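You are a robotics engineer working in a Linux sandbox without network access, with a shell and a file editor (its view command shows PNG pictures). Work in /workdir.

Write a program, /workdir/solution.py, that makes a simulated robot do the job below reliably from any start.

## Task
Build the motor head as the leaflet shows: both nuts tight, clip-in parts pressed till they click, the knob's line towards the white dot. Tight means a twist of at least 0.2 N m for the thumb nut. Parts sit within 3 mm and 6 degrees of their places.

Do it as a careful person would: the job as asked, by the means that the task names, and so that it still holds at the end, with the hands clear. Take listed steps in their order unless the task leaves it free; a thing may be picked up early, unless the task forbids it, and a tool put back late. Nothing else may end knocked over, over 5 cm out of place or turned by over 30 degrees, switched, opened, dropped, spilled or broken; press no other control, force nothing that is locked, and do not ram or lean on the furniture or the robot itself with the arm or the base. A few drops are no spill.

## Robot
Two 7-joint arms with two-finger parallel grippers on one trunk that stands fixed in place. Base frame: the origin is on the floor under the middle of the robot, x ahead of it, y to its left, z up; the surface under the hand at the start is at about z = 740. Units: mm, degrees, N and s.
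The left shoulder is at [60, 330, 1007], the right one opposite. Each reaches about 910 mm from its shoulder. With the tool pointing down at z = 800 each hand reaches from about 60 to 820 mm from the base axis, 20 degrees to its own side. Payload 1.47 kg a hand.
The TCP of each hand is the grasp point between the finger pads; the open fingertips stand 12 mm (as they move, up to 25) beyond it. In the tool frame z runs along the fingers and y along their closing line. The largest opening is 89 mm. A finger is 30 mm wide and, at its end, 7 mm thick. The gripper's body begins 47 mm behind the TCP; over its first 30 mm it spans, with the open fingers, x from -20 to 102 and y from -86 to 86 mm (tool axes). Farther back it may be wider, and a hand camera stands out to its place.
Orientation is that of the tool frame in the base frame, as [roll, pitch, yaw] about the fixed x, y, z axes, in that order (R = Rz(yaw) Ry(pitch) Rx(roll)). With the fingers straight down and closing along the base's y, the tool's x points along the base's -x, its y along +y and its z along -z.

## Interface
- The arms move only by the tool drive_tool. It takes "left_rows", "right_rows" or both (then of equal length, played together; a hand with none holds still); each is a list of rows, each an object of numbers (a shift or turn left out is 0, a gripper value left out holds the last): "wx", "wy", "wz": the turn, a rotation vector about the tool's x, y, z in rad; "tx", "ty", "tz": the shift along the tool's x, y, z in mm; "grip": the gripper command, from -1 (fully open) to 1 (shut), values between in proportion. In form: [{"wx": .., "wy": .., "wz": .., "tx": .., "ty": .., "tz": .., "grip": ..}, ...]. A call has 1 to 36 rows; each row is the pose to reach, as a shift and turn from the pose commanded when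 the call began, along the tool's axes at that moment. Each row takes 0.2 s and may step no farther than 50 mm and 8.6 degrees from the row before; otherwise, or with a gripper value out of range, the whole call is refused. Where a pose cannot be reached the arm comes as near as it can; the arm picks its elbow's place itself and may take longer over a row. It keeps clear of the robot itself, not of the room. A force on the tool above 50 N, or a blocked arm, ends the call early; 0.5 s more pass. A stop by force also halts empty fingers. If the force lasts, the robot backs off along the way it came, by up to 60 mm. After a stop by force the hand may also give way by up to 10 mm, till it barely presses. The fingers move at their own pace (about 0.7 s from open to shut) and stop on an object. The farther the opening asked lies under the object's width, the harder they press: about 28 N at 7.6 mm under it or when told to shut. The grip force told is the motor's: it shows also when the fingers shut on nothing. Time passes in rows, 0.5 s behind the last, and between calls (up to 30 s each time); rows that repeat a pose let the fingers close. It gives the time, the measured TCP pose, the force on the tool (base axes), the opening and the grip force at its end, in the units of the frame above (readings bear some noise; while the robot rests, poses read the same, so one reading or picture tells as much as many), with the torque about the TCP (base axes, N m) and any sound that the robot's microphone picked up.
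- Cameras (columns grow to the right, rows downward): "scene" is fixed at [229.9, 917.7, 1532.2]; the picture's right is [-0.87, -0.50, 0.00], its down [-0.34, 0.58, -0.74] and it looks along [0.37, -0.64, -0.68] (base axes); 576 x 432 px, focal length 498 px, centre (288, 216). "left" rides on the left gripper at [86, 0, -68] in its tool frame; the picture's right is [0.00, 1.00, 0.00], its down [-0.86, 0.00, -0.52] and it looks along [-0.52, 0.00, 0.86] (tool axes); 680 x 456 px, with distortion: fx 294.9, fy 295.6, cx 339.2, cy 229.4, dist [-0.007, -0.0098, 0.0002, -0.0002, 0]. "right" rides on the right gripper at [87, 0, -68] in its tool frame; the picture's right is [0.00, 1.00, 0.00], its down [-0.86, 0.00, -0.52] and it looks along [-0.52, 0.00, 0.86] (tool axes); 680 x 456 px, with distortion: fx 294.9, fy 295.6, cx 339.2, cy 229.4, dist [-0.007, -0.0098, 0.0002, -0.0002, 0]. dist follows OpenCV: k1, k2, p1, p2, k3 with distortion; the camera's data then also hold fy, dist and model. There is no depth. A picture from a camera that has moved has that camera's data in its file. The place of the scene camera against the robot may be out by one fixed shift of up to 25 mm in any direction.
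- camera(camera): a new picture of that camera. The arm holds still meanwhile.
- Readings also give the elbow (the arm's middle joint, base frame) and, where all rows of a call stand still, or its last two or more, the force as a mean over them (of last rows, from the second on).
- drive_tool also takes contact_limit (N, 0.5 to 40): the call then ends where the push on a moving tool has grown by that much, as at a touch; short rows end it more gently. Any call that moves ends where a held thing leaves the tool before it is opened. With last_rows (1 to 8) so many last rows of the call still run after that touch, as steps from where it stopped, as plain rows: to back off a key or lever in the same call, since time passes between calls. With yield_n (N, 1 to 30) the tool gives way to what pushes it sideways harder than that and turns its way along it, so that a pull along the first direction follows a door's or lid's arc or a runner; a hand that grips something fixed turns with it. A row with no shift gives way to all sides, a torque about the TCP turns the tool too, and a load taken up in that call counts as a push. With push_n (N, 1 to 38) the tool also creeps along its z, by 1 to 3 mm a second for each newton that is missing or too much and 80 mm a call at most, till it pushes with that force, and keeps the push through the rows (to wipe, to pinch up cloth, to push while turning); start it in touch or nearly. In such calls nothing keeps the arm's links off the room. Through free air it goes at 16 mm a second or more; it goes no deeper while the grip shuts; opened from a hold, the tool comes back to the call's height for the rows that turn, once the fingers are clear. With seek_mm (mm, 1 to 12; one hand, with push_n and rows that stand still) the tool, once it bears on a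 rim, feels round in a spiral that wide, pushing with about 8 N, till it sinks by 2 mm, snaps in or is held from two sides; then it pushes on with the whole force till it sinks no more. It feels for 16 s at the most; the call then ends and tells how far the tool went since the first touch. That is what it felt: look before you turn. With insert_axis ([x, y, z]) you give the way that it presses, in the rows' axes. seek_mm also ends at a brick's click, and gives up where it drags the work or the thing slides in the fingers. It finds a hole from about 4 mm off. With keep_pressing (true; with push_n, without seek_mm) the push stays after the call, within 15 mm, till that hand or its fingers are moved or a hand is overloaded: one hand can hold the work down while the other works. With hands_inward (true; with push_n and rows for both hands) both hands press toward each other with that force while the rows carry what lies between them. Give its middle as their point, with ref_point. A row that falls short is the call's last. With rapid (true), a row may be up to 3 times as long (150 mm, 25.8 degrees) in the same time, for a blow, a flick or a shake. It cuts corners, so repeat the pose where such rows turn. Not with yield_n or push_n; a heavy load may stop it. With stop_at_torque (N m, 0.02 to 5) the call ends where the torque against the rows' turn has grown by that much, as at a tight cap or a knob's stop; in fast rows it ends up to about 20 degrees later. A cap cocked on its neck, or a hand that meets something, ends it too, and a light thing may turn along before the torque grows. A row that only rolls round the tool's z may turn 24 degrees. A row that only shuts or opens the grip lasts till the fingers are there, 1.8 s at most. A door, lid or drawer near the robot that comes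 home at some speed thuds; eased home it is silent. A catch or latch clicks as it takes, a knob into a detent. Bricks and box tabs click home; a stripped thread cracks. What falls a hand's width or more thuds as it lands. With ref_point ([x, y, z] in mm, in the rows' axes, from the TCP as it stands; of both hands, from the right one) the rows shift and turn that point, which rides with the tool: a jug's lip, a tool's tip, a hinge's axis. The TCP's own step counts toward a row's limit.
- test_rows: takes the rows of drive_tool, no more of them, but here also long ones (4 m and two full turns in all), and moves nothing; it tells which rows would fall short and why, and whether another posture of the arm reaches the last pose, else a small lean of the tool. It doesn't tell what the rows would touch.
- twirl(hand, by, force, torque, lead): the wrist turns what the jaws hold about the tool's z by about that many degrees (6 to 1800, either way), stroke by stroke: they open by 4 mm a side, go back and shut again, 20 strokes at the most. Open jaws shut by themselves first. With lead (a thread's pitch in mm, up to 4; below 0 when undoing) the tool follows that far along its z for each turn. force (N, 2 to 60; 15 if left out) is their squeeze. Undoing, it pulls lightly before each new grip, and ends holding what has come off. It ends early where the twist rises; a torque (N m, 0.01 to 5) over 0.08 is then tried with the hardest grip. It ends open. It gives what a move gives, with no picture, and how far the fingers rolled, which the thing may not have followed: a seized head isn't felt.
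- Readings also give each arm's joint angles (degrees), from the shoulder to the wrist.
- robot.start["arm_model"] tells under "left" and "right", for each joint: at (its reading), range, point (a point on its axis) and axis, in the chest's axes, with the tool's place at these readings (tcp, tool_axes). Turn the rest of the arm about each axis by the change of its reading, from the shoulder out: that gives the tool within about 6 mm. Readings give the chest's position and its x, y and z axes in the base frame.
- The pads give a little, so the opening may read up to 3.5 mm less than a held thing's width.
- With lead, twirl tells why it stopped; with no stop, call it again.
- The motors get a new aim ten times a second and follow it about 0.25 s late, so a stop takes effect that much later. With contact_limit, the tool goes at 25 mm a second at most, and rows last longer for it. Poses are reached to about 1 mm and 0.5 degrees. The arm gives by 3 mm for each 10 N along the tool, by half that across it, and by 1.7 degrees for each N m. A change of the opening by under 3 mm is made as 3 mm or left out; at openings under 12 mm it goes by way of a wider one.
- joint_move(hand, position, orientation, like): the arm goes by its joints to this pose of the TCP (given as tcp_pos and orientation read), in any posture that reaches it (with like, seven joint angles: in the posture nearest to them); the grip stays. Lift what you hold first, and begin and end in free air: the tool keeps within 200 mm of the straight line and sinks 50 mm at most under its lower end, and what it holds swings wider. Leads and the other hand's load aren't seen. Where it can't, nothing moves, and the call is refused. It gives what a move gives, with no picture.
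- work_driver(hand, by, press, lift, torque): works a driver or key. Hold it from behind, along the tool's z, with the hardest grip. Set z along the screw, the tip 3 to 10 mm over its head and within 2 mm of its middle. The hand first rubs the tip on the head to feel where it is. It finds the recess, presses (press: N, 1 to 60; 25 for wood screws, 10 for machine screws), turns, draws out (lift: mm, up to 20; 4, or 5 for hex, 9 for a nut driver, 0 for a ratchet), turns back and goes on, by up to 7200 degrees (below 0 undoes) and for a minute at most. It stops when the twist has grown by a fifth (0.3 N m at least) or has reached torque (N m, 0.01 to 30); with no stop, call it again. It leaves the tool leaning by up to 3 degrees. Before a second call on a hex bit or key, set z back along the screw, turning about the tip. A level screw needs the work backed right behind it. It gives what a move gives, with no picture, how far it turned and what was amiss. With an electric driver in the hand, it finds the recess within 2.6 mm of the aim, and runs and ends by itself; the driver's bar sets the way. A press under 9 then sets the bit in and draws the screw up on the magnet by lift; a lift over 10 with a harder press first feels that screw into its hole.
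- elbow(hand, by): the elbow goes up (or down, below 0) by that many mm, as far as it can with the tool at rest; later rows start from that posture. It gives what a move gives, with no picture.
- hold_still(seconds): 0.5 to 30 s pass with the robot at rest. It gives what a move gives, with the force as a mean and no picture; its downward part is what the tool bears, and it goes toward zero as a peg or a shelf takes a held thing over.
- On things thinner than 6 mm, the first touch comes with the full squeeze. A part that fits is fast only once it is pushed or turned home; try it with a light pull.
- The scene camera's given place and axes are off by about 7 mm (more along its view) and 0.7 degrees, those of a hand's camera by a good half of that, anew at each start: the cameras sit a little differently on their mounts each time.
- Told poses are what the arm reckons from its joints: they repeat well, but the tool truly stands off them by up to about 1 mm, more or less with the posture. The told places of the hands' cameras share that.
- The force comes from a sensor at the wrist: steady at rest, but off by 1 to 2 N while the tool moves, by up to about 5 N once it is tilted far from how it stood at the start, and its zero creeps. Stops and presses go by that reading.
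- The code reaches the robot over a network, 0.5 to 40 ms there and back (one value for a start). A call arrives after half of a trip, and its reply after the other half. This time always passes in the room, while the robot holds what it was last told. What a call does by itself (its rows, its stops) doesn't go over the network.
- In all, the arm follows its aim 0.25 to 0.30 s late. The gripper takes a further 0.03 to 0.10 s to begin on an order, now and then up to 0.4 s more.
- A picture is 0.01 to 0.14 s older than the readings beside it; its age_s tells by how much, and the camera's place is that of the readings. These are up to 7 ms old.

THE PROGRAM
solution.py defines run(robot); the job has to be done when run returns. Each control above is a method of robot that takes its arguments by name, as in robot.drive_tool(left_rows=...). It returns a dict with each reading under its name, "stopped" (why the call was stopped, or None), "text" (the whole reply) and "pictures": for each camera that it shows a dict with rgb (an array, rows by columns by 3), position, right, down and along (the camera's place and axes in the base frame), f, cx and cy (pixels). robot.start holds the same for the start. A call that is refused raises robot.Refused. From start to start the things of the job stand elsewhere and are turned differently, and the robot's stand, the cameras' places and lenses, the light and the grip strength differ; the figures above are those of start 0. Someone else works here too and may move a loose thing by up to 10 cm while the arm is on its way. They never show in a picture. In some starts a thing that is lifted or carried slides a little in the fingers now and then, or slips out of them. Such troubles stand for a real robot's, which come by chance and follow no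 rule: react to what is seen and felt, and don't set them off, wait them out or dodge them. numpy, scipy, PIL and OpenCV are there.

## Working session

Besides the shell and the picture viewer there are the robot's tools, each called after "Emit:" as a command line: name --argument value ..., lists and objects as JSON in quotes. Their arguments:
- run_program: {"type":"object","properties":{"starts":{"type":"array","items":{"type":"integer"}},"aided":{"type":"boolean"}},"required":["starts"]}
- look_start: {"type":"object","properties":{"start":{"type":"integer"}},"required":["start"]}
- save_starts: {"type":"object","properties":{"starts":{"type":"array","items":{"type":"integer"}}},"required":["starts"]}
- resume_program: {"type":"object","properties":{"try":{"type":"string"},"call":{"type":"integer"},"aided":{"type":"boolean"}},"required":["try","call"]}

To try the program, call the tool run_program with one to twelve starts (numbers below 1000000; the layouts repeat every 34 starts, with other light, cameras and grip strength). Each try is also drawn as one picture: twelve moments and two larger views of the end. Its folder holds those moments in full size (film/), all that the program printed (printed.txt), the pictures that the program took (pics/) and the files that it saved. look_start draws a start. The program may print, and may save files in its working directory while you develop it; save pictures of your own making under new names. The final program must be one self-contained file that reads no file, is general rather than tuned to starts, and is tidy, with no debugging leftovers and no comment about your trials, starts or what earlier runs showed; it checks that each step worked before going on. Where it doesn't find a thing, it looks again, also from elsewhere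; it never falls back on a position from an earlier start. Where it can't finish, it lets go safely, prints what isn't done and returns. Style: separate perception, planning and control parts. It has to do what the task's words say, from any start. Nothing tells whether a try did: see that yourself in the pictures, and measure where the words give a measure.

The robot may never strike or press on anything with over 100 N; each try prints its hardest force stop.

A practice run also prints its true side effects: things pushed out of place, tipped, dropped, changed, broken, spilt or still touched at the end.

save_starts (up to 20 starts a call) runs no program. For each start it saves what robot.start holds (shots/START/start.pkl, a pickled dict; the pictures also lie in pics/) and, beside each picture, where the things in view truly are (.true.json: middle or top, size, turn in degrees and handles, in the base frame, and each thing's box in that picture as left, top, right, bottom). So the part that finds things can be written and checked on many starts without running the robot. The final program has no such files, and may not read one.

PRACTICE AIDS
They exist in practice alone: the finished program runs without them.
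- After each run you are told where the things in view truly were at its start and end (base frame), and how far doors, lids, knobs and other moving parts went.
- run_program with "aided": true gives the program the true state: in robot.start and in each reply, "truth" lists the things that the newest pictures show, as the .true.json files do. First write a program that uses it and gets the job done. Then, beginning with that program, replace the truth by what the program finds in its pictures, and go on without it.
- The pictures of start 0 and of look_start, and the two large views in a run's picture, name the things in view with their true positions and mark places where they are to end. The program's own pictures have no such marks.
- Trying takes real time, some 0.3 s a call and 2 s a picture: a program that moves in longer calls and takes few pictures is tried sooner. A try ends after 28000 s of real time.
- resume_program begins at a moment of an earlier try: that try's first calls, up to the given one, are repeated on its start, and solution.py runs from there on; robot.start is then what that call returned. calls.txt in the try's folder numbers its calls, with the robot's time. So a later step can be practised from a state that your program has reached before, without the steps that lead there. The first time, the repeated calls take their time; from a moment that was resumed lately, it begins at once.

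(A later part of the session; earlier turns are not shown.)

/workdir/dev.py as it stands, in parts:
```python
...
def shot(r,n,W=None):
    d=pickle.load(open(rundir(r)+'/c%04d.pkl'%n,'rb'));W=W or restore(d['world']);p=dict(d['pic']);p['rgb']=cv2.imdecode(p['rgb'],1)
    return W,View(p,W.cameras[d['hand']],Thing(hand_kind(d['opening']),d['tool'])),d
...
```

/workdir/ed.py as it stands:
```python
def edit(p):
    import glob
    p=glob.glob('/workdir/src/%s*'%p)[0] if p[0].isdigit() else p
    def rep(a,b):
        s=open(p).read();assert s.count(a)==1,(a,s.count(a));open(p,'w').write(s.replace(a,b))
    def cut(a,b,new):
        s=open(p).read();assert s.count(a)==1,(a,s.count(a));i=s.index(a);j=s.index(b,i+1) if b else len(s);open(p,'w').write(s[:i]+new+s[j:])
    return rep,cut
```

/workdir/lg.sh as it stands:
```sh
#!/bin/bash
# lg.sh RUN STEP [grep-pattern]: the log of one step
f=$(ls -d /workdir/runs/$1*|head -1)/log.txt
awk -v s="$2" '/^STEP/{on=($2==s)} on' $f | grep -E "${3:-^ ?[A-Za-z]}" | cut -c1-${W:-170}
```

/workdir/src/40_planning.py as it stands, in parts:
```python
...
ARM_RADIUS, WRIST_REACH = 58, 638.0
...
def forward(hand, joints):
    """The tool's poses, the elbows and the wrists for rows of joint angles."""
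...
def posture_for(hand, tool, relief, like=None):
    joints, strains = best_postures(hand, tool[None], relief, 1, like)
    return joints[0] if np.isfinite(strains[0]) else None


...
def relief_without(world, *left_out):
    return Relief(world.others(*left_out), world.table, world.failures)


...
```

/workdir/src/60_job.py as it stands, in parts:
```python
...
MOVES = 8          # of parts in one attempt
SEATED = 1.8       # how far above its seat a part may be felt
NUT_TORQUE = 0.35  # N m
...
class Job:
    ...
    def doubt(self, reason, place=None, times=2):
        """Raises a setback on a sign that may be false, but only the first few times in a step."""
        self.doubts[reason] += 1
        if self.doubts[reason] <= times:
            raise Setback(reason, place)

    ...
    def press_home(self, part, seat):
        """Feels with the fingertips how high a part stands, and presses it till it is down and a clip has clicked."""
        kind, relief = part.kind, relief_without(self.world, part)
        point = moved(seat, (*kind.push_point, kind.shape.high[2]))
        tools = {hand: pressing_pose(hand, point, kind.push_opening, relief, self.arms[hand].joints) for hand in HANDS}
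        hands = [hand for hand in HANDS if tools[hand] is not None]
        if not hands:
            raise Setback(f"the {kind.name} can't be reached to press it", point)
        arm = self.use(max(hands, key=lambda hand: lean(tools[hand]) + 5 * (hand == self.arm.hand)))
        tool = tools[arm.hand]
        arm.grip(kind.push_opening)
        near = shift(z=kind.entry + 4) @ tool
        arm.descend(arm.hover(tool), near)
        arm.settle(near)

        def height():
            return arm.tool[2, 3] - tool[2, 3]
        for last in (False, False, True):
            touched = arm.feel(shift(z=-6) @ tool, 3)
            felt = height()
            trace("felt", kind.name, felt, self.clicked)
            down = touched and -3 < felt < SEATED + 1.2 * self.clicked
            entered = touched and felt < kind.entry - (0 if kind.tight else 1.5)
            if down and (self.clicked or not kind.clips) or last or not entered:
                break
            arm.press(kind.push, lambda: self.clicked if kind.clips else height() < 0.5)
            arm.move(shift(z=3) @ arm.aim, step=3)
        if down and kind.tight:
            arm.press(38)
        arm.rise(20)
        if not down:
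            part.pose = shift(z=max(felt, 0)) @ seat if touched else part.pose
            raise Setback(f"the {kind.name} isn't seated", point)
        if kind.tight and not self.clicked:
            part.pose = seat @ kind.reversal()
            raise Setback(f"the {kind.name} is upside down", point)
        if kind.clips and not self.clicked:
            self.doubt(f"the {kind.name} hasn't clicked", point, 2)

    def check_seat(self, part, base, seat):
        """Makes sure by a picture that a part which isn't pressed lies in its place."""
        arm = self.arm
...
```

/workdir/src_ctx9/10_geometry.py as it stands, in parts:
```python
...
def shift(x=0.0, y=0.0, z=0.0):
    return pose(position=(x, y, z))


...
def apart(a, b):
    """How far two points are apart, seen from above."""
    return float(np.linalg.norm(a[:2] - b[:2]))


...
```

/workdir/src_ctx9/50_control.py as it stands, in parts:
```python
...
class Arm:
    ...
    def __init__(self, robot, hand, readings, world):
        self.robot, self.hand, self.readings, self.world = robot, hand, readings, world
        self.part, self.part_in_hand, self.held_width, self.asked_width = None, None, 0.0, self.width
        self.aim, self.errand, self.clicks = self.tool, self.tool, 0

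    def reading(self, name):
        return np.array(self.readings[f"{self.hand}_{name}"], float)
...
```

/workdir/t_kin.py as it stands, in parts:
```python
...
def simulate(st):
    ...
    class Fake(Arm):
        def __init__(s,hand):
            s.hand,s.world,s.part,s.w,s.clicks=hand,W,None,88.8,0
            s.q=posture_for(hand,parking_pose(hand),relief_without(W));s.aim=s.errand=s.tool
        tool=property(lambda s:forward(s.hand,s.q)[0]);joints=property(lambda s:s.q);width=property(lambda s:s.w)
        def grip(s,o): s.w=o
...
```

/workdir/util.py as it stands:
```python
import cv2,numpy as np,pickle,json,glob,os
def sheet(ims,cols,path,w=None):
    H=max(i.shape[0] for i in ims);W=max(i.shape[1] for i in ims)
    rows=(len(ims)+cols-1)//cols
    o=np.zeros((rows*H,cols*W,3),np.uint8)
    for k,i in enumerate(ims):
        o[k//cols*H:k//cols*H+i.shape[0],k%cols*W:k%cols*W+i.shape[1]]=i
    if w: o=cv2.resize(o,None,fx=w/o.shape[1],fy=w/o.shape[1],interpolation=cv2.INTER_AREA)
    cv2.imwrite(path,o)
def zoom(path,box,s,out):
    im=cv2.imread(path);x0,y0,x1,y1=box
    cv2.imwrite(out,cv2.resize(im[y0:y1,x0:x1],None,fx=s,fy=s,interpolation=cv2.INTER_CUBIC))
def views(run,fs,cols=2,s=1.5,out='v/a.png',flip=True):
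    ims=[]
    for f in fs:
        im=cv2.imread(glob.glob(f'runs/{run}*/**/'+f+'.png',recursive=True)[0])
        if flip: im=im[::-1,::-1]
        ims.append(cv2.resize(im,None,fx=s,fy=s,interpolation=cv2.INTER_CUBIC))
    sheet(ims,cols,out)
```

Emit:
run_program --starts '[92,93,95,97,98,99]'

```text
start 92: the program ran to its end; ended at 2497 s after 1077 calls; force stops 0; side effects: none; picture: runs/034_start92/film.png
truly, at the start (base frame, mm): head deck middle [606.0, 180.0, 818.0], turned -90.0 degrees; motor gasket middle [696.0, -288.0, 745.0], turned 176.0 degrees; built motor middle [703.0, -68.0, 796.0], turned -84.0 degrees; motor mount middle [457.0, -286.0, 747.0], turned 48.0 degrees; exhaust filter middle [702.0, -182.0, 770.0], turned 19.0 degrees; head cover middle [719.0, 581.0, 814.0], turned -100.0 degrees; air filter pad middle [530.0, 406.0, 747.0], turned -3.0 degrees; silencer block middle [404.0, -48.0, 773.0], turned 171.0 degrees; silencer block middle [603.0, -230.0, 773.0], turned -38.0 degrees; cord post middle [628.0, 390.0, 749.0], turned 158.0 degrees; cord post middle [430.0, 207.0, 772.0], turned -90.0 degrees; speed board middle [556.0, -43.0, 768.0], turned -96.0 degrees; round capacitor middle [517.0, -129.0, 751.0], turned -20.0 degrees; square relay middle [887.0, -157.0, 751.0], turned 170.0 degrees; thumb nut middle [439.0, 345.0, 749.0], turned -23.0 degrees; thumb nut middle [392.0, 148.0, 749.0], turned -72.0 degrees
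truly, at the end (base frame, mm): head deck middle [601.0, 181.0, 818.0], turned -92.0 degrees; head cover middle [601.0, 181.0, 822.0], turned -91.0 degrees; cord post middle [605.0, 325.0, 765.0], turned 102.0 degrees; cord post middle [596.0, 37.0, 765.0], turned -92.0 degrees; thumb nut middle [663.0, 240.0, 889.0], turned -171.0 degrees; thumb nut middle [660.0, 118.0, 889.0], turned -66.0 degrees; red rocker middle [542.0, 225.0, 878.0], turned -92.0 degrees; pilot lens middle [523.0, 183.0, 880.0], turned 178.0 degrees; speed knob middle [542.0, 139.0, 889.0], turned -91.0 degrees; air grille middle [601.0, 181.0, 894.0], turned -106.0 degrees; clip-in handle middle [601.0, 181.0, 904.0], turned 89.0 degrees
Setback: the capacitor isn't where it was.
Setback: the capacitor is upside down.
Setback: the knob lies off its place.
left 0

start 93: the program ran to its end; ended at 2276 s after 964 calls; force stops 0; side effects: none; picture: runs/034_start93/film.png
truly, at the start (base frame, mm): head deck middle [606.0, 180.0, 818.0], turned -90.0 degrees; motor gasket middle [669.0, -217.0, 745.0], turned -93.0 degrees; built motor middle [700.0, -77.0, 796.0], turned -82.0 degrees; motor mount middle [484.0, -315.0, 747.0], turned -111.0 degrees; exhaust filter middle [668.0, -364.0, 770.0], turned 47.0 degrees; head cover middle [638.0, 511.0, 814.0], turned 87.0 degrees; air filter pad middle [448.0, 450.0, 747.0], turned -174.0 degrees; silencer block middle [568.0, -111.0, 773.0], turned -106.0 degrees; silencer block middle [898.0, -183.0, 773.0], turned -96.0 degrees; cord post middle [410.0, 345.0, 749.0], turned 107.0 degrees; cord post middle [430.0, 207.0, 772.0], turned -90.0 degrees; speed board middle [576.0, -37.0, 748.0], turned 178.0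 degrees; round capacitor middle [565.0, -174.0, 751.0], turned 166.0 degrees; square relay middle [441.0, -246.0, 751.0], turned 87.0 degrees; thumb nut middle [392.0, 156.0, 749.0], turned 4.0 degrees; thumb nut middle [429.0, 6.0, 749.0], turned -141.0 degrees
truly, at the end (base frame, mm): head deck middle [605.0, 180.0, 818.0], turned -90.0 degrees; head cover middle [606.0, 180.0, 822.0], turned -90.0 degrees; cord post middle [606.0, 324.0, 765.0], turned 164.0 degrees; cord post middle [605.0, 36.0, 765.0], turned 105.0 degrees; thumb nut middle [667.0, 241.0, 889.0], turned -128.0 degrees; thumb nut middle [666.0, 119.0, 889.0], turned 82.0 degrees; red rocker middle [546.0, 222.0, 878.0], turned 90.0 degrees; pilot lens middle [528.0, 180.0, 880.0], turned -180.0 degrees; speed knob middle [548.0, 136.0, 889.0], turned -90.0 degrees; air grille middle [606.0, 180.0, 894.0], turned -18.0 degrees; clip-in handle middle [606.0, 180.0, 904.0], turned 90.0 degrees
Setback: the relay is upside down.
left 0

start 95: the program ran to its end; ended at 2466 s after 1037 calls; force stops 0; side effects: none; picture: runs/034_start95/film.png
truly, at the start (base frame, mm): head deck middle [656.0, 130.0, 818.0], turned -90.0 degrees; motor gasket middle [734.0, -397.0, 745.0], turned 112.0 degrees; built motor middle [750.0, -125.0, 796.0], turned -82.0 degrees; motor mount middle [855.0, -299.0, 747.0], turned 36.0 degrees; exhaust filter middle [623.0, -121.0, 770.0], turned -71.0 degrees; head cover middle [693.0, 523.0, 814.0], turned 103.0 degrees; air filter pad middle [483.0, 361.0, 747.0], turned 16.0 degrees; silencer block middle [520.0, -329.0, 773.0], turned 28.0 degrees; silencer block middle [553.0, -213.0, 773.0], turned 6.0 degrees; cord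 post middle [444.0, 104.0, 749.0], turned -55.0 degrees; cord post middle [475.0, 292.0, 749.0], turned 52.0 degrees; speed board middle [468.0, -57.0, 748.0], turned -177.0 degrees; round capacitor middle [816.0, 97.0, 751.0], turned 99.0 degrees; square relay middle [704.0, -304.0, 751.0], turned 61.0 degrees; thumb nut middle [548.0, 345.0, 749.0], turned 116.0 degrees; thumb nut middle [555.0, -72.0, 749.0], turned -1.0 degrees
truly, at the end (base frame, mm): head deck middle [637.0, 146.0, 818.0], turned -90.0 degrees; built motor middle [637.0, 145.0, 814.0], turned -90.0 degrees; head cover middle [638.0, 146.0, 822.0], turned -90.0 degrees; air filter pad middle [638.0, 146.0, 887.0], turned -151.0 degrees; cord post middle [638.0, 2.0, 765.0], turned 136.0 degrees; cord post middle [637.0, 290.0, 765.0], turned -104.0 degrees; thumb nut middle [698.0, 207.0, 889.0], turned -46.0 degrees; thumb nut middle [699.0, 85.0, 889.0], turned -49.0 degrees; red rocker middle [578.0, 188.0, 878.0], turned 90.0 degrees; pilot lens middle [560.0, 146.0, 880.0], turned -180.0 degrees; speed knob middle [580.0, 102.0, 889.0], turned -90.0 degrees; air grille middle [638.0, 146.0, 894.0], turned 128.0 degrees; clip-in handle middle [638.0, 146.0, 904.0], turned 90.0 degrees
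Setback: the silencer has been moved.
Setback: the silencer has been moved.
Setback: the capacitor isn't where it was.
Setback: the relay is upside down.
Setback: the air filter pad slipped out of the fingers.
left 0

start 97: the program ran to its end; ended at 2334 s after 991 calls; force stops 0; side effects: none; picture: runs/034_start97/film.png
truly, at the start (base frame, mm): head deck middle [606.0, 180.0, 818.0], turned -90.0 degrees; motor gasket middle [781.0, -289.0, 745.0], turned -134.0 degrees; built motor middle [695.0, -84.0, 796.0], turned -89.0 degrees; motor mount middle [642.0, -236.0, 747.0], turned -47.0 degrees; exhaust filter middle [473.0, -261.0, 770.0], turned -5.0 degrees; head cover middle [644.0, 620.0, 814.0], turned -163.0 degrees; air filter pad middle [575.0, 384.0, 747.0], turned -86.0 degrees; silencer block middle [553.0, -193.0, 773.0], turned 147.0 degrees; silencer block middle [536.0, -321.0, 773.0], turned 92.0 degrees; cord post middle [439.0, 371.0, 749.0], turned 103.0 degrees; cord post middle [378.0, 179.0, 749.0], turned 124.0 degrees; speed board middle [580.0, -38.0, 748.0], turned -98.0 degrees; round capacitor middle [533.0, -109.0, 751.0], turned 0.0 degrees; square relay middle [482.0, -178.0, 751.0], turned 105.0 degrees; thumb nut middle [462.0, 459.0, 749.0], turned 11.0 degrees; thumb nut middle [497.0, -11.0, 749.0], turned -177.0 degrees
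truly, at the end (base frame, mm): head deck middle [606.0, 180.0, 818.0], turned -90.0 degrees; head cover middle [607.0, 180.0, 822.0], turned -90.0 degrees; air filter pad middle [607.0, 181.0, 887.0], turned -100.0 degrees; silencer block middle [607.0, 94.0, 781.0], turned -90.0 degrees; cord post middle [607.0, 36.0, 765.0], turned -165.0 degrees; thumb nut middle [667.0, 241.0, 889.0], turned 55.0 degrees; thumb nut middle [668.0, 119.0, 889.0], turned -80.0 degrees; red rocker middle [547.0, 222.0, 878.0], turned -90.0 degrees; pilot lens middle [529.0, 180.0, 880.0], turned -135.0 degrees; speed knob middle [549.0, 136.0, 889.0], turned -89.0 degrees; air grille middle [607.0, 180.0, 894.0], turned -164.0 degrees; clip-in handle middle [607.0, 180.0, 904.0], turned 90.0 degrees
Setback: the silencer slipped out of the fingers.
Setback: the motor mount didn't go into its place.
Setback: the motor mount didn't go into its place.
left 0

start 98: the program ran to its end; ended at 2377 s after 1007 calls; force stops 0; side effects: none; picture: runs/034_start98/film.png
truly, at the start (base frame, mm): head deck middle [633.0, 169.0, 818.0], turned -90.0 degrees; motor gasket middle [612.0, -250.0, 745.0], turned -150.0 degrees; built motor middle [731.0, -85.0, 796.0], turned -86.0 degrees; motor mount middle [607.0, -138.0, 747.0], turned 83.0 degrees; exhaust filter middle [781.0, -239.0, 770.0], turned 151.0 degrees; head cover middle [737.0, 618.0, 814.0], turned 142.0 degrees; air filter pad middle [672.0, 381.0, 747.0], turned 29.0 degrees; silencer block middle [495.0, -303.0, 773.0], turned 89.0 degrees; silencer block middle [536.0, -34.0, 773.0], turned 108.0 degrees; cord post middle [480.0, 264.0, 772.0], turned -90.0 degrees; cord post middle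 [445.0, 300.0, 749.0], turned -79.0 degrees; speed board middle [538.0, -120.0, 748.0], turned -97.0 degrees; round capacitor middle [434.0, 8.0, 751.0], turned 161.0 degrees; square relay middle [760.0, -313.0, 751.0], turned -44.0 degrees; thumb nut middle [502.0, 511.0, 749.0], turned -57.0 degrees; thumb nut middle [626.0, -55.0, 749.0], turned 156.0 degrees
truly, at the end (base frame, mm): head deck middle [633.0, 168.0, 818.0], turned -90.0 degrees; head cover middle [633.0, 168.0, 822.0], turned -90.0 degrees; cord post middle [632.0, 312.0, 765.0], turned -150.0 degrees; cord post middle [633.0, 24.0, 765.0], turned 105.0 degrees; thumb nut middle [694.0, 107.0, 889.0], turned -7.0 degrees; thumb nut middle [694.0, 229.0, 889.0], turned -24.0 degrees; red rocker middle [572.0, 209.0, 878.0], turned -90.0 degrees; pilot lens middle [555.0, 167.0, 880.0], turned -134.0 degrees; speed knob middle [575.0, 123.0, 889.0], turned -89.0 degrees; air grille middle [633.0, 168.0, 894.0], turned 122.0 degrees; clip-in handle middle [633.0, 168.0, 904.0], turned 91.0 degrees
Setback: the motor has been moved.
Setback: the speed board slipped out of the fingers.
Setback: the capacitor is upside down.
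Setback: the hand met something on its way to the relay.
Setback: the relay is upside down.
left 0

start 99: the program ran to its end; ended at 2361 s after 1164 calls; force stops 0; side effects: none; picture: runs/034_start99/film.png
truly, at the start (base frame, mm): head deck middle [606.0, 280.0, 818.0], turned -90.0 degrees; motor gasket middle [671.0, -261.0, 745.0], turned -96.0 degrees; built motor middle [700.0, 25.0, 796.0], turned -82.0 degrees; motor mount middle [495.0, -244.0, 747.0], turned -149.0 degrees; exhaust filter middle [772.0, -127.0, 770.0], turned -124.0 degrees; head cover middle [751.0, 668.0, 814.0], turned -100.0 degrees; air filter pad middle [465.0, 551.0, 747.0], turned -159.0 degrees; silencer block middle [408.0, -145.0, 773.0], turned 32.0 degrees; silencer block middle [639.0, -120.0, 773.0], turned -156.0 degrees; cord post middle [409.0, 401.0, 749.0], turned 47.0 degrees; cord post middle [573.0, 75.0, 749.0], turned -148.0 degrees; speed board middle [563.0, -18.0, 748.0], turned -150.0 degrees; round capacitor middle [542.0, -109.0, 751.0], turned -137.0 degrees; square relay middle [504.0, 54.0, 751.0], turned -174.0 degrees; thumb nut middle [407.0, 479.0, 749.0], turned -52.0 degrees; thumb nut middle [393.0, 317.0, 749.0], turned 166.0 degrees
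truly, at the end (base frame, mm): head deck middle [600.0, 280.0, 818.0], turned -91.0 degrees; built motor middle [600.0, 281.0, 814.0], turned -91.0 degrees; motor mount middle [495.0, -244.0, 747.0], turned -149.0 degrees; exhaust filter middle [686.0, 279.0, 778.0], turned -91.0 degrees; head cover middle [751.0, 668.0, 814.0], turned -100.0 degrees; air filter pad middle [465.0, 551.0, 747.0], turned -159.0 degrees; silencer block middle [599.0, 195.0, 781.0], turned -91.0 degrees; silencer block middle [601.0, 366.0, 781.0], turned -91.0 degrees; cord post middle [602.0, 424.0, 765.0], turned 117.0 degrees; cord post middle [598.0, 136.0, 765.0], turned -119.0 degrees; speed board middle [514.0, 282.0, 776.0], turned -91.0 degrees; round capacitor middle [539.0, 343.0, 771.0], turned 43.0 degrees; square relay middle [537.0, 219.0, 763.0], turned 179.0 degrees; thumb nut middle [407.0, 479.0, 749.0], turned -52.0 degrees; thumb nut middle [393.0, 317.0, 749.0], turned 166.0 degrees; red rocker middle [430.0, 203.0, 760.0], turned -90.0 degrees
Setback: the capacitor slipped out of the fingers.
Setback: the capacitor is upside down.
Setback: the relay slipped out of the fingers.
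Setback: the relay is upside down.
Setback: the relay slipped out of the fingers.
Setback: the exhaust filter slipped out of the fingers.
Setback: the exhaust filter isn't seated.
Setback: the motor isn't seated.
Setback: the motor isn't seated.
Setback: the motor isn't seated.
Setback: the motor isn't seated.
Setback: the motor isn't seated.
Setback: the motor isn't seated.
Setback: the motor isn't seated.
Setback: the motor isn't seated.
Setback: the motor isn't seated.
Setback: the motor isn't seated.
Setback: the motor isn't seated.
Setback: the motor isn't seated.
left 11
```

```bash
cd /workdir; ./py sm.py 034_start99 3 4 7 8 9; W=200 ./lg.sh 034_start99 9 . | sed -n 24,62p | cut -c1-150
```

```text
== 034_start99
3 capacitor Tl15>75* (thud) <capacitor slipped out of the fingers> Tl30>60* -1.3 low-1.3 <capacitor is upside down> Tl60>30* 10.6 sh6.6 low6.4 f7.8 (snap) f1.7
4 relay Tl30>60* (thud) <relay slipped out of the fingers> Tl30>60 Tl15>15* 9.3 8.8 sh-0.5 low-0.5 f1.5 f1.5 f1.5 <relay is upside down> Tl30>60 Tl30>60 Tl15>15* (thud) <relay slipped out of the fingers> Tl15>15* 7.3 sh5.0 low4.9 f7.1 (snap) f1.9
7 filter Tr15>15 Tl0>0* (thud) <filter slipped out of the fingers> Tl0>0* 14.2 low9.2 f10.9 f1.9 f2.0 <exhaust filter isn't seated> f1.7
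8 gasket Tr0>0 Tl0>0* 1.2 low1.2 lies0.7/0.0
9 motor Tl15>15* 6.6 low1.9 f2.6 f2.4 f2.3 <motor isn't seated> f2.4 f2.1 f2.2 <motor isn't seated> f2.4 f2.3 f2.4 <motor isn't seated> Tl0>0* 13.6 14.0 15.0 15.4 7.1 low7.0 f2.0 f2.0 f2.3 <motor isn't seated> f2.2 f2.4 f2.3 <motor isn't seated> f2.3 f2.1 f2.2 <motor isn't seated> Tl0>0* 2.7 low2.6 f2.2 f2.4 f2.2 <motor isn't seated> f2.3 f2.4 f2.4 <motor isn't seated> f2.3 f2.4 f2.4 <motor isn't seated> Tl0>0* 9.2 11.1 9.6 
 hand motor q2.4 s0.59 d[ 0.37  0.2  -1.5 ] r[ 0.02 -0.74 -0.1 ]; q2.6 s0.64 d[-1.07  0.26 -1.83] r[0.02 4.24 0.18]; i182_hand
 hold motor change 0.37 s0.59 q2.4 dw-0.4
  #782 1690s l drive 2r tx=-1.99 ty=-0.55 tz=6.23 wy=0.01  p[603.8 282.4 877.7] F[  0.2  -0.3 -11.1] w58.8  
  #783 1692s l drive 6r tx=-3.73 ty=0.03 tz=13.49 contact_limit=3.5 p[603.9 282.8 863.8] F[  0.4  -0.4 -10.9] w58.8  
  #784 1696s l drive 19r tx=-5.60 ty=0.04 tz=20.24 contact_limit=4.0 p[604.2 282.5 851.9] F[  3.   -0.5 -11. ] w58.8 STOP 
 peck motor aim [0. 0.] at [-0.11 -0.28  6.6 ] gap 0.0
  #785 1698s l drive 12r tx=-3.36 ty=0.03 tz=12.14 contact_limit=12.0 p[604.3 282.2 847.2] F[ 3.6 -1.8 -5.6] w58.8 STOP 
 lowered motor 1.9
  #786 1701s l drive 2r grip=-0.58  p[604.1 282.4 847.1] F[ 0.4 -0.4 -0.1] w69.5  
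  #787 1702s l drive 6r tx=6.67 ty=-0.05 tz=-24.09  p[604.3 282.6 872.4] F[ 0.4 -0.2 -0.5] w69.5  
  #788 1704s l drive 5r tx=19.09 ty=-0.33 tz=-68.16 wz=-0.00  p[604.1 282.9 942.6] F[ 0.5 -0.3  0. ] w69.5  
  #789 1706s l drive 2r grip=1.00  p[604.1 282.8 942.4] F[ 0.6 -0.4 -0.2] w0.0  
  #790 1707s l joint dq1 p[605.7 281.6 945.9] F[ 0.5  0.  -0.5] w0.0  
  #791 1709s l drive 8r tz=34.50 contact_limit=6 p[605.4 281.8 910.5] F[ 0.2 -0.1 -0.3] w0.0  
  #792 1713s l drive 20r tz=22.00 contact_limit=3 p[605.5 282.1 897.3] F[ 0.6 -0.4 -0.3] w0.0 STOP 
 felt motor 2.58 False
  #793 1714s l drive 4r tx=0.71 ty=0.22 tz=3.00  p[605.5 282.3 897.1] F[-0.1  0.2  4.4] w0.0  
  #794 1716s l drive 4r tx=0.16 ty=-0.50 tz=2.65  p[605.4 282.3 897. ] F[-1.6  0.4  7.5] w0.0  
  #795 1717s l drive 3r tx=0.06 ty=0.45 tz=-5.35  p[605.3 282.3 897.1] F[ 0.5 -0.3  0.2] w0.0  
  #796 1718s l drive 2r tz=-3.00  p[605.6 282.2 900.1] F[ 0.1  0.  -0.9] w0.0  
  #797 1719s l drive 11r tx=-0.93 ty=-0.17 tz=11.28 contact_limit=3 p[605.7 282.2 897.1] F[-0.1  0.   0.2] w0.0 STOP 
 felt motor 2.38 False
  #798 1721s l drive 4r tx=0.06 ty=0.31 tz=3.00  p[605.9 282.2 897. ] F[-2.   0.4  4.6] w0.0  
  #799 1722s l drive 4r tx=0.82 ty=-1.82 tz=2.80  p[605.8 282.2 897.1] F[0.8 0.2 7.8] w0.0  
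  #800 1724s l drive 4r tx=-0.84 ty=1.91 tz=-5.79  p[605.7 282.2 897.1] F[ 0.2  0.1 -0.2] w0.0  
  #801 1724s l drive 2r tz=-3.00  p[605.5 282.4 900.2] F[ 0.4  0.3 -0.4] w0.0  
  #802 1726s l drive 11r tx=-0.73 ty=-0.53 tz=11.38 contact_limit=3 p[605.8 282.3 897. ] F[0.  0.1 0.4] w0.0 STOP 
 felt motor 2.28 False
  #803 1728s l drive 5r tz=-20.00  p[605.5 281.8 917. ] F[ 0.3  0.  -0.6] w0.0  
  #804 1729s l drive 3r tx=-0.11 ty=-0.25 tz=-28.27  p[605.5 282.1 945.3] F[ 0.4 -0.2 -0.6] w0.0  
SETBACK the motor isn't seated call 804
  #805 1730s l drive 4r tx=-0.05 ty=0.05 tz=-15.00  p[605.4 281.9 960.5] F[ 0.6  0.3 -0.5] w0.0  
  #806 1732s l drive 2r grip=-1.00  p[605.4 281.8 960.5] F[ 0.9  0.3 -0.7] w88.8  
  #807 1734s l joint dq1 p[ 636.   306.3 1028.5] F[ 0.2 -0.1 -0.3] w88.8  
  #808 camera
  #809 1736s l joint dq0 p[ 530.6  255.3 1017.4] F[ 0.6  0.  -0.2] w88.8  
  #810 camera
  #811 1739s l joint dq3 p[ 597.1  191.8 1013.8] F[ 0.6 -0.5 -0.5] w88.8  
  #812 camera
```

```bash
cd /workdir && cat > t_felt.py <<'E'
import glob,re,sys,numpy as np
T=[]
for d in sorted(glob.glob('runs/'+sys.argv[1]+'*')):
    F={}
    for l in open(d+'/log.txt'):
        if l.startswith('STEP'): s=int(l.split()[1])
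        if l.startswith(' felt'): F[s]=float(l.split()[-2])
    T.append([F.get(s,np.nan) for s in range(20)])
    if len(F)>8: print(d[6:8],d.split('start')[1],' '.join('%4.1f'%F[s] if s in F else '    ' for s in range(20) if s not in (8,11)))
T=np.array(T);R=T-np.nanmedian(T[:,:5],1)[:,None]
print('rel med',np.nanmedian(R,0).round(1));print('5%',np.nanpercentile(R,3,0).round(1));print('95%',np.nanpercentile(R,97,0).round(1))
E
./py t_felt.py '03[1234]' 2>/dev/null
```

```text
31 43  0.1  0.2  0.2  0.3  1.5 -0.7 -0.3  0.2  0.4  0.5 -0.1 -0.0  0.6  0.8                    
31 47  0.3 -0.0  0.5  0.5  0.9 -0.4 -0.8  0.7  0.9  0.8  0.3  0.3  0.8  0.9  0.5 -0.3 -0.4  0.9
31 60 -0.7 -0.8 -0.5 -0.3 -0.4 -2.6 -1.6  0.5 -0.4 -0.2 -0.9 -1.0 -0.0  0.2 -0.3 -1.3 -1.5 -0.1
31 66  0.3  0.3  0.2  0.4  1.3 -0.1 -0.6  0.1  0.6  0.6 -0.1 -0.0  0.7 -0.3  0.2 -0.8 -1.0  0.6
31 67  0.1  0.1  0.3  0.6  0.2 -0.2 -0.7 -0.0  0.6  0.5 -0.2 -0.0  0.6  0.9  0.2 -0.3 -0.8  0.6
32 40  0.6  0.2  0.6  0.6  0.5 -0.2 -0.5  1.3  0.9  0.9  0.4  0.5  1.0 -0.3  0.5  0.2 -0.5  1.1
32 41  0.5  0.6  0.4  0.7  1.8 -0.2 -0.3  0.7  0.8  0.9  0.3  0.2  0.7  1.1  0.5 -0.4 -0.6  1.0
32 43  0.2  0.1 -0.0  0.3  1.4 -0.4 -0.9 -0.0  0.5  0.4 -0.3 -0.2  0.5  0.8  0.2 -0.6 -1.0  0.7
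32 46  0.3  0.5  0.2  0.5  1.8 -0.2 -0.3  0.2  0.6  0.6  0.1  0.1  0.7  1.0  0.5 -1.1 -0.7  0.8
32 48  0.3  0.7  0.5  0.8  0.4 -0.2 -0.5  0.2  0.8  0.9  0.3  0.1  0.8 -0.3  0.4 -0.1 -0.6  0.9
32 49  0.4  0.3  0.4  0.2  0.2 -0.2 -0.2  0.2  0.6  0.8  0.1  0.1  0.7  0.8  0.4 -1.3 -0.8  0.7
33 35  0.7  0.7  0.9  0.7  1.1 -0.9  0.1  0.9  1.6  1.0 -0.4  0.4  1.0 -0.1  0.7 -0.1 -0.6  1.2
33 37  0.4  0.7  0.5  0.5  0.9 -0.5 -0.2  0.7  0.8  0.6  0.3  0.3  0.8  1.0  0.6 -0.6 -0.8  0.9
33 53  0.2 -0.0  0.3  0.3  0.3 -0.6 -1.1  0.6  0.4  0.6 -0.0  0.1  0.7  1.1  1.3 -0.7 -0.6  0.6
33 56  0.5  0.2  0.7  1.3  0.9 -0.1 -0.8  1.1  0.5  0.8  0.4  0.5  0.6  1.2  0.6 -0.1 -0.2  1.1
34 92  0.5  0.6  0.4  0.3  2.7 -0.4 -1.7 -0.1  0.7  0.7 -0.1 -0.2  1.1 -0.4  0.2 -0.6 -0.7  0.8
34 93  0.2  0.8  1.1  0.2  0.5 -0.6  0.1  0.3  0.6  0.4 -0.1  0.1  1.5  0.9  0.1 -0.4 -0.8  0.8
34 95  0.3  0.4  0.4  0.7  0.8 -0.2 -0.3  0.4  0.7  0.6  0.2 -0.1  1.0  0.7  0.3 -0.8 -0.8  0.8
34 97 -0.4  0.3 -0.3 -0.3  0.1 -1.2 -1.1 -0.2 -0.2  0.2 -0.5 -0.8 -0.1 -0.9 -0.3 -1.4 -1.4 -0.0
34 98 -0.0 -0.1 -0.0 -0.1  2.1 -1.0 -0.9 -0.5  0.1  0.2 -0.5 -0.5 -0.0 -1.0 -0.2 -1.1 -1.1  0.6
34 99  1.9  2.0  1.8  1.7  1.9  0.1  1.2  1.7  1.9                                             
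rel med [-0.1  0.   0.   0.   0.4 -0.8 -0.9  0.   nan  0.2  0.3  nan -0.3 -0.4
  0.4  0.4  0.  -1.  -1.1  0.4]
5% [-0.2 -0.5 -0.2 -0.2 -0.1 -1.9 -1.8 -0.5  nan -0.1  0.   nan -0.8 -0.6
 -0.  -0.9 -0.3 -1.6 -1.3  0.3]
95% [ 0.   0.4  0.3  0.7  2.1  6.4 -0.5  0.8  nan  0.6  0.5  nan -0.2 -0.2
  0.8  0.7  0.6 -0.5 -0.9  0.5]
```

```bash
cd /workdir && ./py sm.py 032 4 | cut -c1-200 | grep -v == | rev | cut -c1-110 | rev; ./py sm.py 034 3 4 10 16| cut -c1-260; W=200 ./lg.sh 034_start92 4 . | tail -24 | cut -c1-130
```

```text
== 034_start92
3 capacitor Tr0>0 Tr30>60 <capacitor isn't where it was> Tr0>0 Tl60>30* 1.1 low0.9 <capacitor is upside down> Tl0>0 Tl60>30* 12.3 sh6.5 low5.5 f5.1 (snap) f0.3
4 relay Tr45>45 Tr60>30* 9.8 10.3 9.6 8.8 sh1.7 low1.6 f3.4 (snap) f2.7
10 mount Tl15>15* 3.1 low2.6 f0.7 lies0.8/0.0
16 knob Tl0>0* 1.1 low1.1 f1.2 (snap) f0.4 lies0.3/11.7 <knob lies off its place> Tl0>0* (pop) 2.0 low1.8 f1.2 (snap) f0.2 lies0.4/0.5
== 034_start93
3 capacitor Tl15>75* 8.6 low4.1 f4.5 (snap) f0.2
4 relay Tr60>30* 1.8 low1.7 <relay is upside down> Tl0>0 Tl60>30* 8.0 sh4.9 low4.9 f5.0 (snap) f0.5
10 mount Tl30>30* 0.2 low0.2 f0.4 lies0.3/0.0
16 knob Tl0>0* 9.7 9.9 9.9 10.8 1.3 low1.2 f1.3 (snap) f0.1 lies0.2/0.1
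== 034_start95
3 capacitor Tl45>45 Tl30>60* <capacitor isn't where it was> Tl30>60* 8.2 low5.2 f6.1 (snap) f0.7
4 relay Tr30>60* 3.3 low3.3 f0.2 f0.2 f0.3 <relay is upside down> Tl30>60 Tl0>0 Tl60>30* 7.3 sh3.3 low3.2 f4.1 (snap) f0.8
10 mount Tr30>30* 8.1 5.0 low-3.7 f0.6 lies0.2/0.0
16 knob Tl0>0* 9.3 9.9 10.0 10.5 5.2 low1.0 f1.3 (snap) f0.3 lies0.3/0.4
== 034_start97
3 capacitor Tl15>75* 9.3 low4.9 f4.2 (snap) f-0.3
4 relay Tl15>15 Tl60>30* 7.3 sh4.9 low4.7 f4.4 (snap) f0.1
10 mount Tr15>15* 11.1 10.3 10.4 11.5 10.7 8.5 9.0 <mount didn't go into its place> Tl0>0* 11.3 11.3 10.7 11.1 10.7 10.2 10.0 <mount didn't go into its place> Tl0>0* 2.9 low-4.9 f0.2 lies1.5/0.0
16 knob Tl1>0* 10.5 11.7 10.7 10.1 11.6 2.3 low2.1 f0.8 (snap) f-0.3 lies0.3/1.0
== 034_start98
3 capacitor Tl15>75* -0.8 low-0.8 <capacitor is upside down> Tl60>30* 11.2 sh5.5 low3.6 f3.7 (snap) f-0.1
4 relay Tr60>30* <on its way to the relay> Tr60>30* 0.8 low0.8 <relay is upside down> Tl0>0 Tr60>30* 8.5 sh4.0 low3.8 f5.8 (snap) f2.1
10 mount Tl15>15* 0.8 low0.8 f0.2 lies0.3/0.0
16 knob Tl0>0* 9.0 9.6 10.1 10.7 8.6 sh1.5 low0.9 f1.1 (snap) f-0.2 lies0.3/0.9
== 034_start99
3 capacitor Tl15>75* (thud) <capacitor slipped out of the fingers> Tl30>60* -1.3 low-1.3 <capacitor is upside down> Tl60>30* 10.6 sh6.6 low6.4 f7.8 (snap) f1.7
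4 relay Tl30>60* (thud) <relay slipped out of the fingers> Tl30>60 Tl15>15* 9.3 8.8 sh-0.5 low-0.5 f1.5 f1.5 f1.5 <relay is upside down> Tl30>60 Tl30>60 Tl15>15* (thud) <relay slipped out of the fingers> Tl15>15* 7.3 sh5.0 low4.9 f7.1 (snap) f1.9
  #397 879s r drive 6r tx=-12.50 tz=-21.65  p[543.4  98.1 817.9] F[ 0.4 -0.2  0.4] w32.0  
  #398 881s r drive 7r tx=-67.33 ty=-0.99 tz=-113.84  p[543.5  97.9 950. ] F[0.6 0.  0.4] w32.0  
  #399 883s r drive 2r grip=1.00  p[543.5  97.9 949.8] F[ 0.5 -0.1  0.5] w0.0  
  #400 884s r joint dq1 p[545.2 116.6 944.9] F[ 0.5 -0.3  0.7] w0.0  
  #401 891s r drive 30r tz=129.00 contact_limit=6 p[545.4 116.6 816.4] F[ 0.7 -0.3  0.7] w0.0  
  #402 894s r drive 18r tz=20.00 contact_limit=3 p[544.5 116.7 805.6] F[ 0.4 -0.2  0.9] w0.0 STOP 
 felt relay 3.38 False
  #403 895s r drive 4r tx=-0.02 ty=0.55 tz=3.00  p[544.8 117.1 805.4] F[-1.3 -1.8  5. ] w0.0  
  #404 897s r drive 6r tx=1.12 ty=3.67 tz=3.95  p[544.4 116.7 805.3] F[2.8 1.7 7.7] w0.0  
  #405 899s r drive 7r tx=1.72 ty=3.39 tz=6.10  p[543.8 116.5 804.9] F[ 3.1  3.8 12.2] w0.0  
  #406 901s r drive 9r tx=2.40 ty=4.07 tz=7.35  p[543.5 116.3 804.6] F[ 4.7  7.4 19.6] w0.0  heard: snap
  #407 904s r drive 9r tx=-5.40 ty=-10.06 tz=-19.40  p[543.4 116.3 804.9] F[ 0.6 -0.2  3. ] w0.0  
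  #408 905s r drive 2r tz=-3.00  p[543.3 116.2 806.6] F[ 0.3 -0.2  0.6] w0.0  
  #409 906s r drive 11r tx=0.17 ty=-1.61 tz=11.38 contact_limit=3 p[543.5 116.1 804.9] F[ 0.5 -0.1  1. ] w0.0 STOP 
 felt relay 2.68 True
  #410 907s r drive 4r tx=0.13 ty=0.47 tz=3.00  p[543.7 116.4 804.7] F[-1.  -1.4  5. ] w0.0  
  #411 909s r drive 6r tx=0.87 ty=3.02 tz=4.00  p[543.6 116.4 804.5] F[0.9 0.4 8.5] w0.0  
  #412 911s r drive 8r tx=1.67 ty=4.70 tz=5.75  p[542.5 115.6 804.3] F[ 4.4  4.5 11.3] w0.0  
  #413 914s r drive 9r tx=2.24 ty=3.92 tz=7.85  p[541.9 115.7 803.7] F[ 4.9  7.5 18.3] w0.0  
  #414 916s r drive 9r tx=2.28 ty=2.45 tz=7.85  p[542.1 115.6 803.4] F[ 4.8  8.5 27. ] w0.0  
  #415 918s r drive 7r tx=0.94 ty=0.26 tz=6.00  p[542.8 115.9 802.9] F[ 3.   7.4 34.5] w0.0  
  #416 921s r drive 14r tx=-8.18 ty=-13.64 tz=-32.38  p[542.8 115.9 803.2] F[0.7 0.2 1.6] w0.0  
  #417 923s r drive 5r tz=-20.00  p[542.4 115.5 822.7] F[0.4 0.  0.7] w0.0  
  #418 925s r drive 7r tx=0.15 ty=0.55 tz=-122.33  p[542.2 115.6 945.5] F[ 0.3 -0.4  0.7] w0.0  bash: rev: command not found
bash: rev: command not found
```

```bash
cd /workdir && ./py - <<'E'
from ed import edit
rep,cut=edit('60')
rep('SEATED = 1.8 ','SEATED = 1.5 ')
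rep('''        tool = tools[arm.hand]
        arm.grip(kind.push_opening)''','''        error = np.median(arm.height_errors)
        tool = shift(z=error) @ tools[arm.hand]
        arm.grip(kind.push_opening)''')
rep('''-3 < felt < SEATED + 1.2 * self.clicked
''','''-3.3 < felt < SEATED + 1.2 * (self.clicked or self.doubts["any"] > 2)
''')
rep('''            self.doubt(f"the {kind.name} hasn't clicked", point, 2)
''','''            self.doubt(f"the {kind.name} hasn't clicked", point, 2)
        elif kind.clips and not kind.tight:
            arm.height_errors.append(error + felt)
''')
rep,cut=edit('50')
rep('''        self.aim, self.errand, self.clicks = self.tool, self.tool, 0
''','''        self.aim, self.errand, self.clicks = self.tool, self.tool, 0
        self.height_errors = [0.3]  # by how much it has felt parts too high that had clicked home
''')
rep,cut=edit('t_kin.py')
rep('s.aim=s.errand=s.tool','s.aim=s.errand=s.tool;s.height_errors=[0]')
E
grep -B9 "SETBACK the hand met" runs/034_start98/log.txt | cut -c1-150; for s in 92 93 95 97 98 99; do tail -1 runs/034_start$s/log.txt; done; ./py sm.py 034 0 1 2 5 6 7 8 9 11 12 13 14 15 17 18 19 | awk 'length>95' | cut -c1-200
```

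```text
  #319 camera
 track relay q5.2 s0.75 d[ 0.11 -1.41  0.  ] r[-0.   -0.    1.32] i089_relay
  #320 730s r drive 28r tx=-110.12 ty=1.94 tz=64.01 wx=0.02 wz=-0.01 contact_limit=6 p[ 734.5 -309.4  813.1] F[ 1.5 -0.3 -1.4] w88.8  
  #321 camera
 track relay q6.0 s0.80 d[ 0.07 -0.07  0.  ] r[-0.   -0.    0.21] i090_relay
  #322 732s r drive 2r grip=0.28  p[ 734.5 -309.5  813. ] F[ 1.4 -0.2 -1.4] w32.0  
  #323 733s r drive 2r tx=0.04 ty=0.14 tz=0.07  p[ 734.5 -309.5  813. ] F[ 1.4 -0.3 -1.4] w32.0  
  #324 735s r drive 9r tx=-31.18 tz=18.00 contact_limit=5 p[ 734.5 -310.   777.3] F[ 1.5 -0.6 -0.6] w32.0  the right wrist leant on something, up to 1
  #325 737s r drive 5r tx=-3.46 tz=2.00 contact_limit=5 p[ 735.2 -310.7  776.6] F[ 1.5 -0.9  0.3] w32.0 STOP the right wrist leant on something, up to
SETBACK the hand met something on its way to the relay call 325
END sim 2497 cpu 330
END sim 2276 cpu 273
END sim 2466 cpu 344
END sim 2334 cpu 314
END sim 2377 cpu 315
END sim 2361 cpu 383
2 board Tl0>0* 8.0 8.6 8.8 9.4 9.1 9.1 10.0 9.9 9.7 9.9 10.2 10.1 8.0 sh4.8 low1.5 f1.5 (snap) f0.4
15 rocker Tl0>0* 10.7 13.1 10.8 10.5 12.0 sh10.5 10.5 sh10.2 11.9 sh3.6 low3.6 f0.7 (snap) f-0.4
2 board Tr15>75 Tr15>15* 8.8 8.8 9.9 8.5 9.0 9.9 9.9 10.1 8.8 9.9 9.6 8.7 sh4.6 low1.0 f2.1 (snap) f1.1
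1 post Tr20>60* <silencer has been moved> Tr20>60* <silencer has been moved> Tr50>30* 1.8 low1.1 f1.6 (snap) f0.4
5 silencer Tl15>15* <silencer slipped out of the fingers> (thud) Tl13>13 Tl15>75 Tl15>15* -0.3 low-0.3 f-1.2
2 board Tl0>0 <motor has been moved> Tr0>0 Tl0>0 (thud) <board slipped out of the fingers> Tl0>0 Tl60>30* 9.6 9.5 9.8 3.3 low2.4 f1.2 (snap) f-0.0
7 filter Tr15>15 Tl0>0* (thud) <filter slipped out of the fingers> Tl0>0* 14.2 low9.2 f10.9 f1.9 f2.0 <exhaust filter isn't seated> f1.7
9 motor Tl15>15* 6.6 low1.9 f2.6 f2.4 f2.3 <motor isn't seated> f2.4 f2.1 f2.2 <motor isn't seated> f2.4 f2.3 f2.4 <motor isn't seated> Tl0>0* 13.6 14.0 15.0 15.4 7.1 low7.0 f2.0 f2.0 f2.3 <motor isn'
```

```bash
cd /workdir && grep -E "leant|lean on|struck|rammed|bumped" runs/03*/log.txt | sed 's/drive.*p\[/p[/' | cut -c6-260 | head -20; cat runs/03[234]*/log.txt | grep "^  #" | sed 's/.* w[0-9.]* //; s/[0-9.]\+/N/g' | cut -c1-110 | sort | uniq -c | sort -rn | head -24; ./py - <<'E'
from dev import *
W,v,d=shot('034_start98',321);tool=d['tool'].copy();tool[2,3]=777
print(tool,W.table)
rel=relief_without(W);q=posture_for('right',tool,rel);print(q,forward('right',q)[1:])
for t in W.things:
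    if apart(t.centre,tool[:3,3]-200*tool[:3,2])<200: print(t.kind.name,t.centre)
print(ARM_RADIUS)
E
ls runs/034_start98 | grep -v "^[ci][0-9]\|^step"
```

```text
030_start55/log.txt:  #342 664s l p[555.4 229.9 800.1] F[-0.3  0.8 -0.5] w21.9 STOP the left forearm leant on something, up to 59 N | hardest press of base, trunk or arm so far: 59 N | stopped in row 13 (left hand): the arm was blocked (forearm on somethi
034_start98/log.txt:  #324 735s r p[ 734.5 -310.   777.3] F[ 1.5 -0.6 -0.6] w32.0  the right wrist leant on something, up to 12 N
034_start98/log.txt:  #325 737s r p[ 735.2 -310.7  776.6] F[ 1.5 -0.9  0.3] w32.0 STOP the right wrist leant on something, up to 22 N | stopped in row 5 (right hand): the arm was blocked (hand on something outside); the commanded pose is now the measured 
034_start98/log.txt:  #326 738s r p[ 735.1 -309.9  790.2] F[ 1.5 -0.3 -1.2] w32.0  the right wrist leant on something, up to 5 N
034_start98/log.txt:  #346 778s r p[ 735.1 -310.2  773.8] F[ 1.7 -0.8  0.4] w32.0  the right wrist leant on something, up to 15 N
034_start98/log.txt:  #347 779s r p[ 734.1 -310.   774.7] F[ 1.7 -0.8  0.4] w22.0 STOP the right wrist leant on something, up to 19 N | stopped in row 2 (right hand): the arm was blocked; the commanded pose is now the measured one
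034_start98/log.txt:  #348 780s r p[ 734.8 -310.3  794.6] F[ 1.4 -0.5 -1.6] w22.0  the right wrist leant on something, up to 8 N
  14289  
   2692   #N camera
   1692 STOP 
    165  heard: snap
     60  fingers rolled: N | strokes: N
     30 STOP fingers rolled: N | strokes: N | stopped: the twist at the wrist rose to the torque asked for
     14 STOP stopped in row N (left hand): the held thing left the tool; the commanded pose is now the measured one
      6 STOP heard: thud | stopped in row N (left hand): the held thing left the tool; the commanded pose is now the m
      4  the right wrist leant on something, up to N N
      3 STOP heard: thud | stopped (left hand): the held thing left the tool; the commanded pose is now the measured o
      3  heard: thud
      2 STOP stopped in row N (right hand): the held thing left the tool; the commanded pose is now the measured one
      2  heard: pop
      1 STOP the right wrist leant on something, up to N N | stopped in row N (right hand): the arm was blocked; the c
      1 STOP the right wrist leant on something, up to N N | stopped in row N (right hand): the arm was blocked (hand 
      1 STOP stopped in row N (right hand): the arm was blocked; the commanded pose is now the measured one
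      1 STOP stopped in row N (left hand): the force on the tool passed its limit at N N (the readings are from after 
[[   0.49   -0.16    0.86  734.5 ]
 [  -0.08   -0.99   -0.14 -309.4 ]
 [   0.87   -0.     -0.5   777.  ]
 [   0.      0.      0.      1.  ]] Table(low=array([ 425., -496.]), high=array([1180.,  854.]))
[ 46.49  69.22 -54.15 113.87  -8.96 -40.58  62.  ] (array([ 286.99, -152.71, 1082.18]), array([ 495.23, -339.03,  869.5 ]))
gasket [ 611.47 -249.7   745.  ]
handle [ 465.22 -146.91  771.75]
silencer [ 580. -385.  773.]
silencer [ 494.05 -303.21  773.  ]
motor mount [ 606.79 -138.32  747.5 ]
relay [ 759.22 -313.57  751.  ]
58
calls.txt
film
film.png
log.txt
pics
printed.txt
solution.py
```

```bash
cd /workdir && sed -n 1,59p src/40_planning.py; sed -n '324,325p;346p' runs/034_start98/calls.txt | cut -c1-200; ls runs/034_start98/film | head -20
```

```text
# ======================================================================================
# Planning
# ======================================================================================

# ---- The arms ----

HANDS = ("left", "right")
SIDE = {"left": -1, "right": 1}
SHOULDER = {hand: np.array([60.0, -330.0 * SIDE[hand], 1007.0]) for hand in HANDS}
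UPPER_ARM, FOREARM, WRIST_TO_TCP = np.array([52.5, 0, 293]), np.array([-77.5, 0, 342.5]), np.array([-76, 0, 246.8])
JOINT_RANGE = np.array([(-175, 175), (-116, 118), (-175, 175), (23, 181), (-175, 175), (-95, 178), (-175, 175)], float)
HALF_TURN = np.diag([-1.0, -1.0, 1.0])
ARM_RADIUS, WRIST_REACH = 58, 638.0


def nearest_hand(point):
    return min(HANDS, key=lambda hand: np.linalg.norm(point - SHOULDER[hand]))


def spins(axis, radians):
    """Rotation matrices about the y or the z axis."""
    i, j, k = {"y": (2, 0, 1), "z": (0, 1, 2)}[axis]
    matrices = np.zeros(np.shape(radians) + (3, 3))
    matrices[..., i, i] = matrices[..., j, j] = np.cos(radians)
    matrices[..., j, i], matrices[..., i, j], matrices[..., k, k] = np.sin(radians), -np.sin(radians), 1
    return matrices


def joint_signs(hand):
    return np.where(np.arange(7) % 2, 1, SIDE[hand])


def forward(hand, joints):
    """The tool's poses, the elbows and the wrists for rows of joint angles."""
    q = np.moveaxis(np.radians(joints * joint_signs(hand)), -1, 0)
    axes = spins("z", q[0]) @ spins("y", q[1]) @ spins("z", q[2])
    elbows, axes = SHOULDER[hand] + axes @ UPPER_ARM, axes @ spins("y", q[3])
    wrists, axes = elbows + axes @ FOREARM, axes @ spins("z", q[4]) @ spins("y", q[5])
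    tools = np.tile(np.eye(4), axes.shape[:-2] + (1, 1))
    tools[..., :3, :3], tools[..., :3, 3] = axes @ spins("z", q[6]) @ HALF_TURN, wrists + axes @ WRIST_TO_TCP
    return tools, elbows, wrists


def postures(hand, tools, step):
    """The ways to reach each pose, for steps of the last joint: whose pose it is, joint angles, elbow and wrist."""
    rolls = np.radians(np.arange(-162, 163, step))
    owner, q7 = (a.ravel() for a in np.meshgrid(np.arange(len(tools)), rolls, indexing="ij"))
    last = tools[owner, :3, :3] @ HALF_TURN @ spins("z", -q7)
    reach = tools[owner, :3, 3] - SHOULDER[hand] - last @ WRIST_TO_TCP
    upper, fore = np.linalg.norm(UPPER_ARM), np.linalg.norm(FOREARM)
    bend = (dot(reach, reach) - upper ** 2 - fore ** 2) / (2 * upper * fore)
    q4 = np.arccos(np.clip(bend, -1, 1)) + np.arctan2(*UPPER_ARM[::2]) - np.arctan2(*FOREARM[::2])
    span, seen = spins("y", -q4) @ UPPER_ARM + FOREARM, np.einsum("nji,nj->ni", last, reach)
    flex = span[:, 2] / np.hypot(seen[:, 0], seen[:, 2])
    possible = (np.abs(bend) < 1) & (np.abs(flex) < 1)
    owner, q7, last, reach, q4, span, seen, flex = (a[possible] for a in (owner, q7, last, reach, q4, span, seen, flex))
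    ways = []
324 735.2 s drive_tool
325 736.8 s drive_tool
346 777.7 s drive_tool
00_0s.png
01_82s.png
02_134s.png
03_218s.png
04_355s.png
05_553s.png
06_762s.png
07_991s.png
08_1224s.png
09_1513s.png
10_1954s.png
11_2377s.png
```

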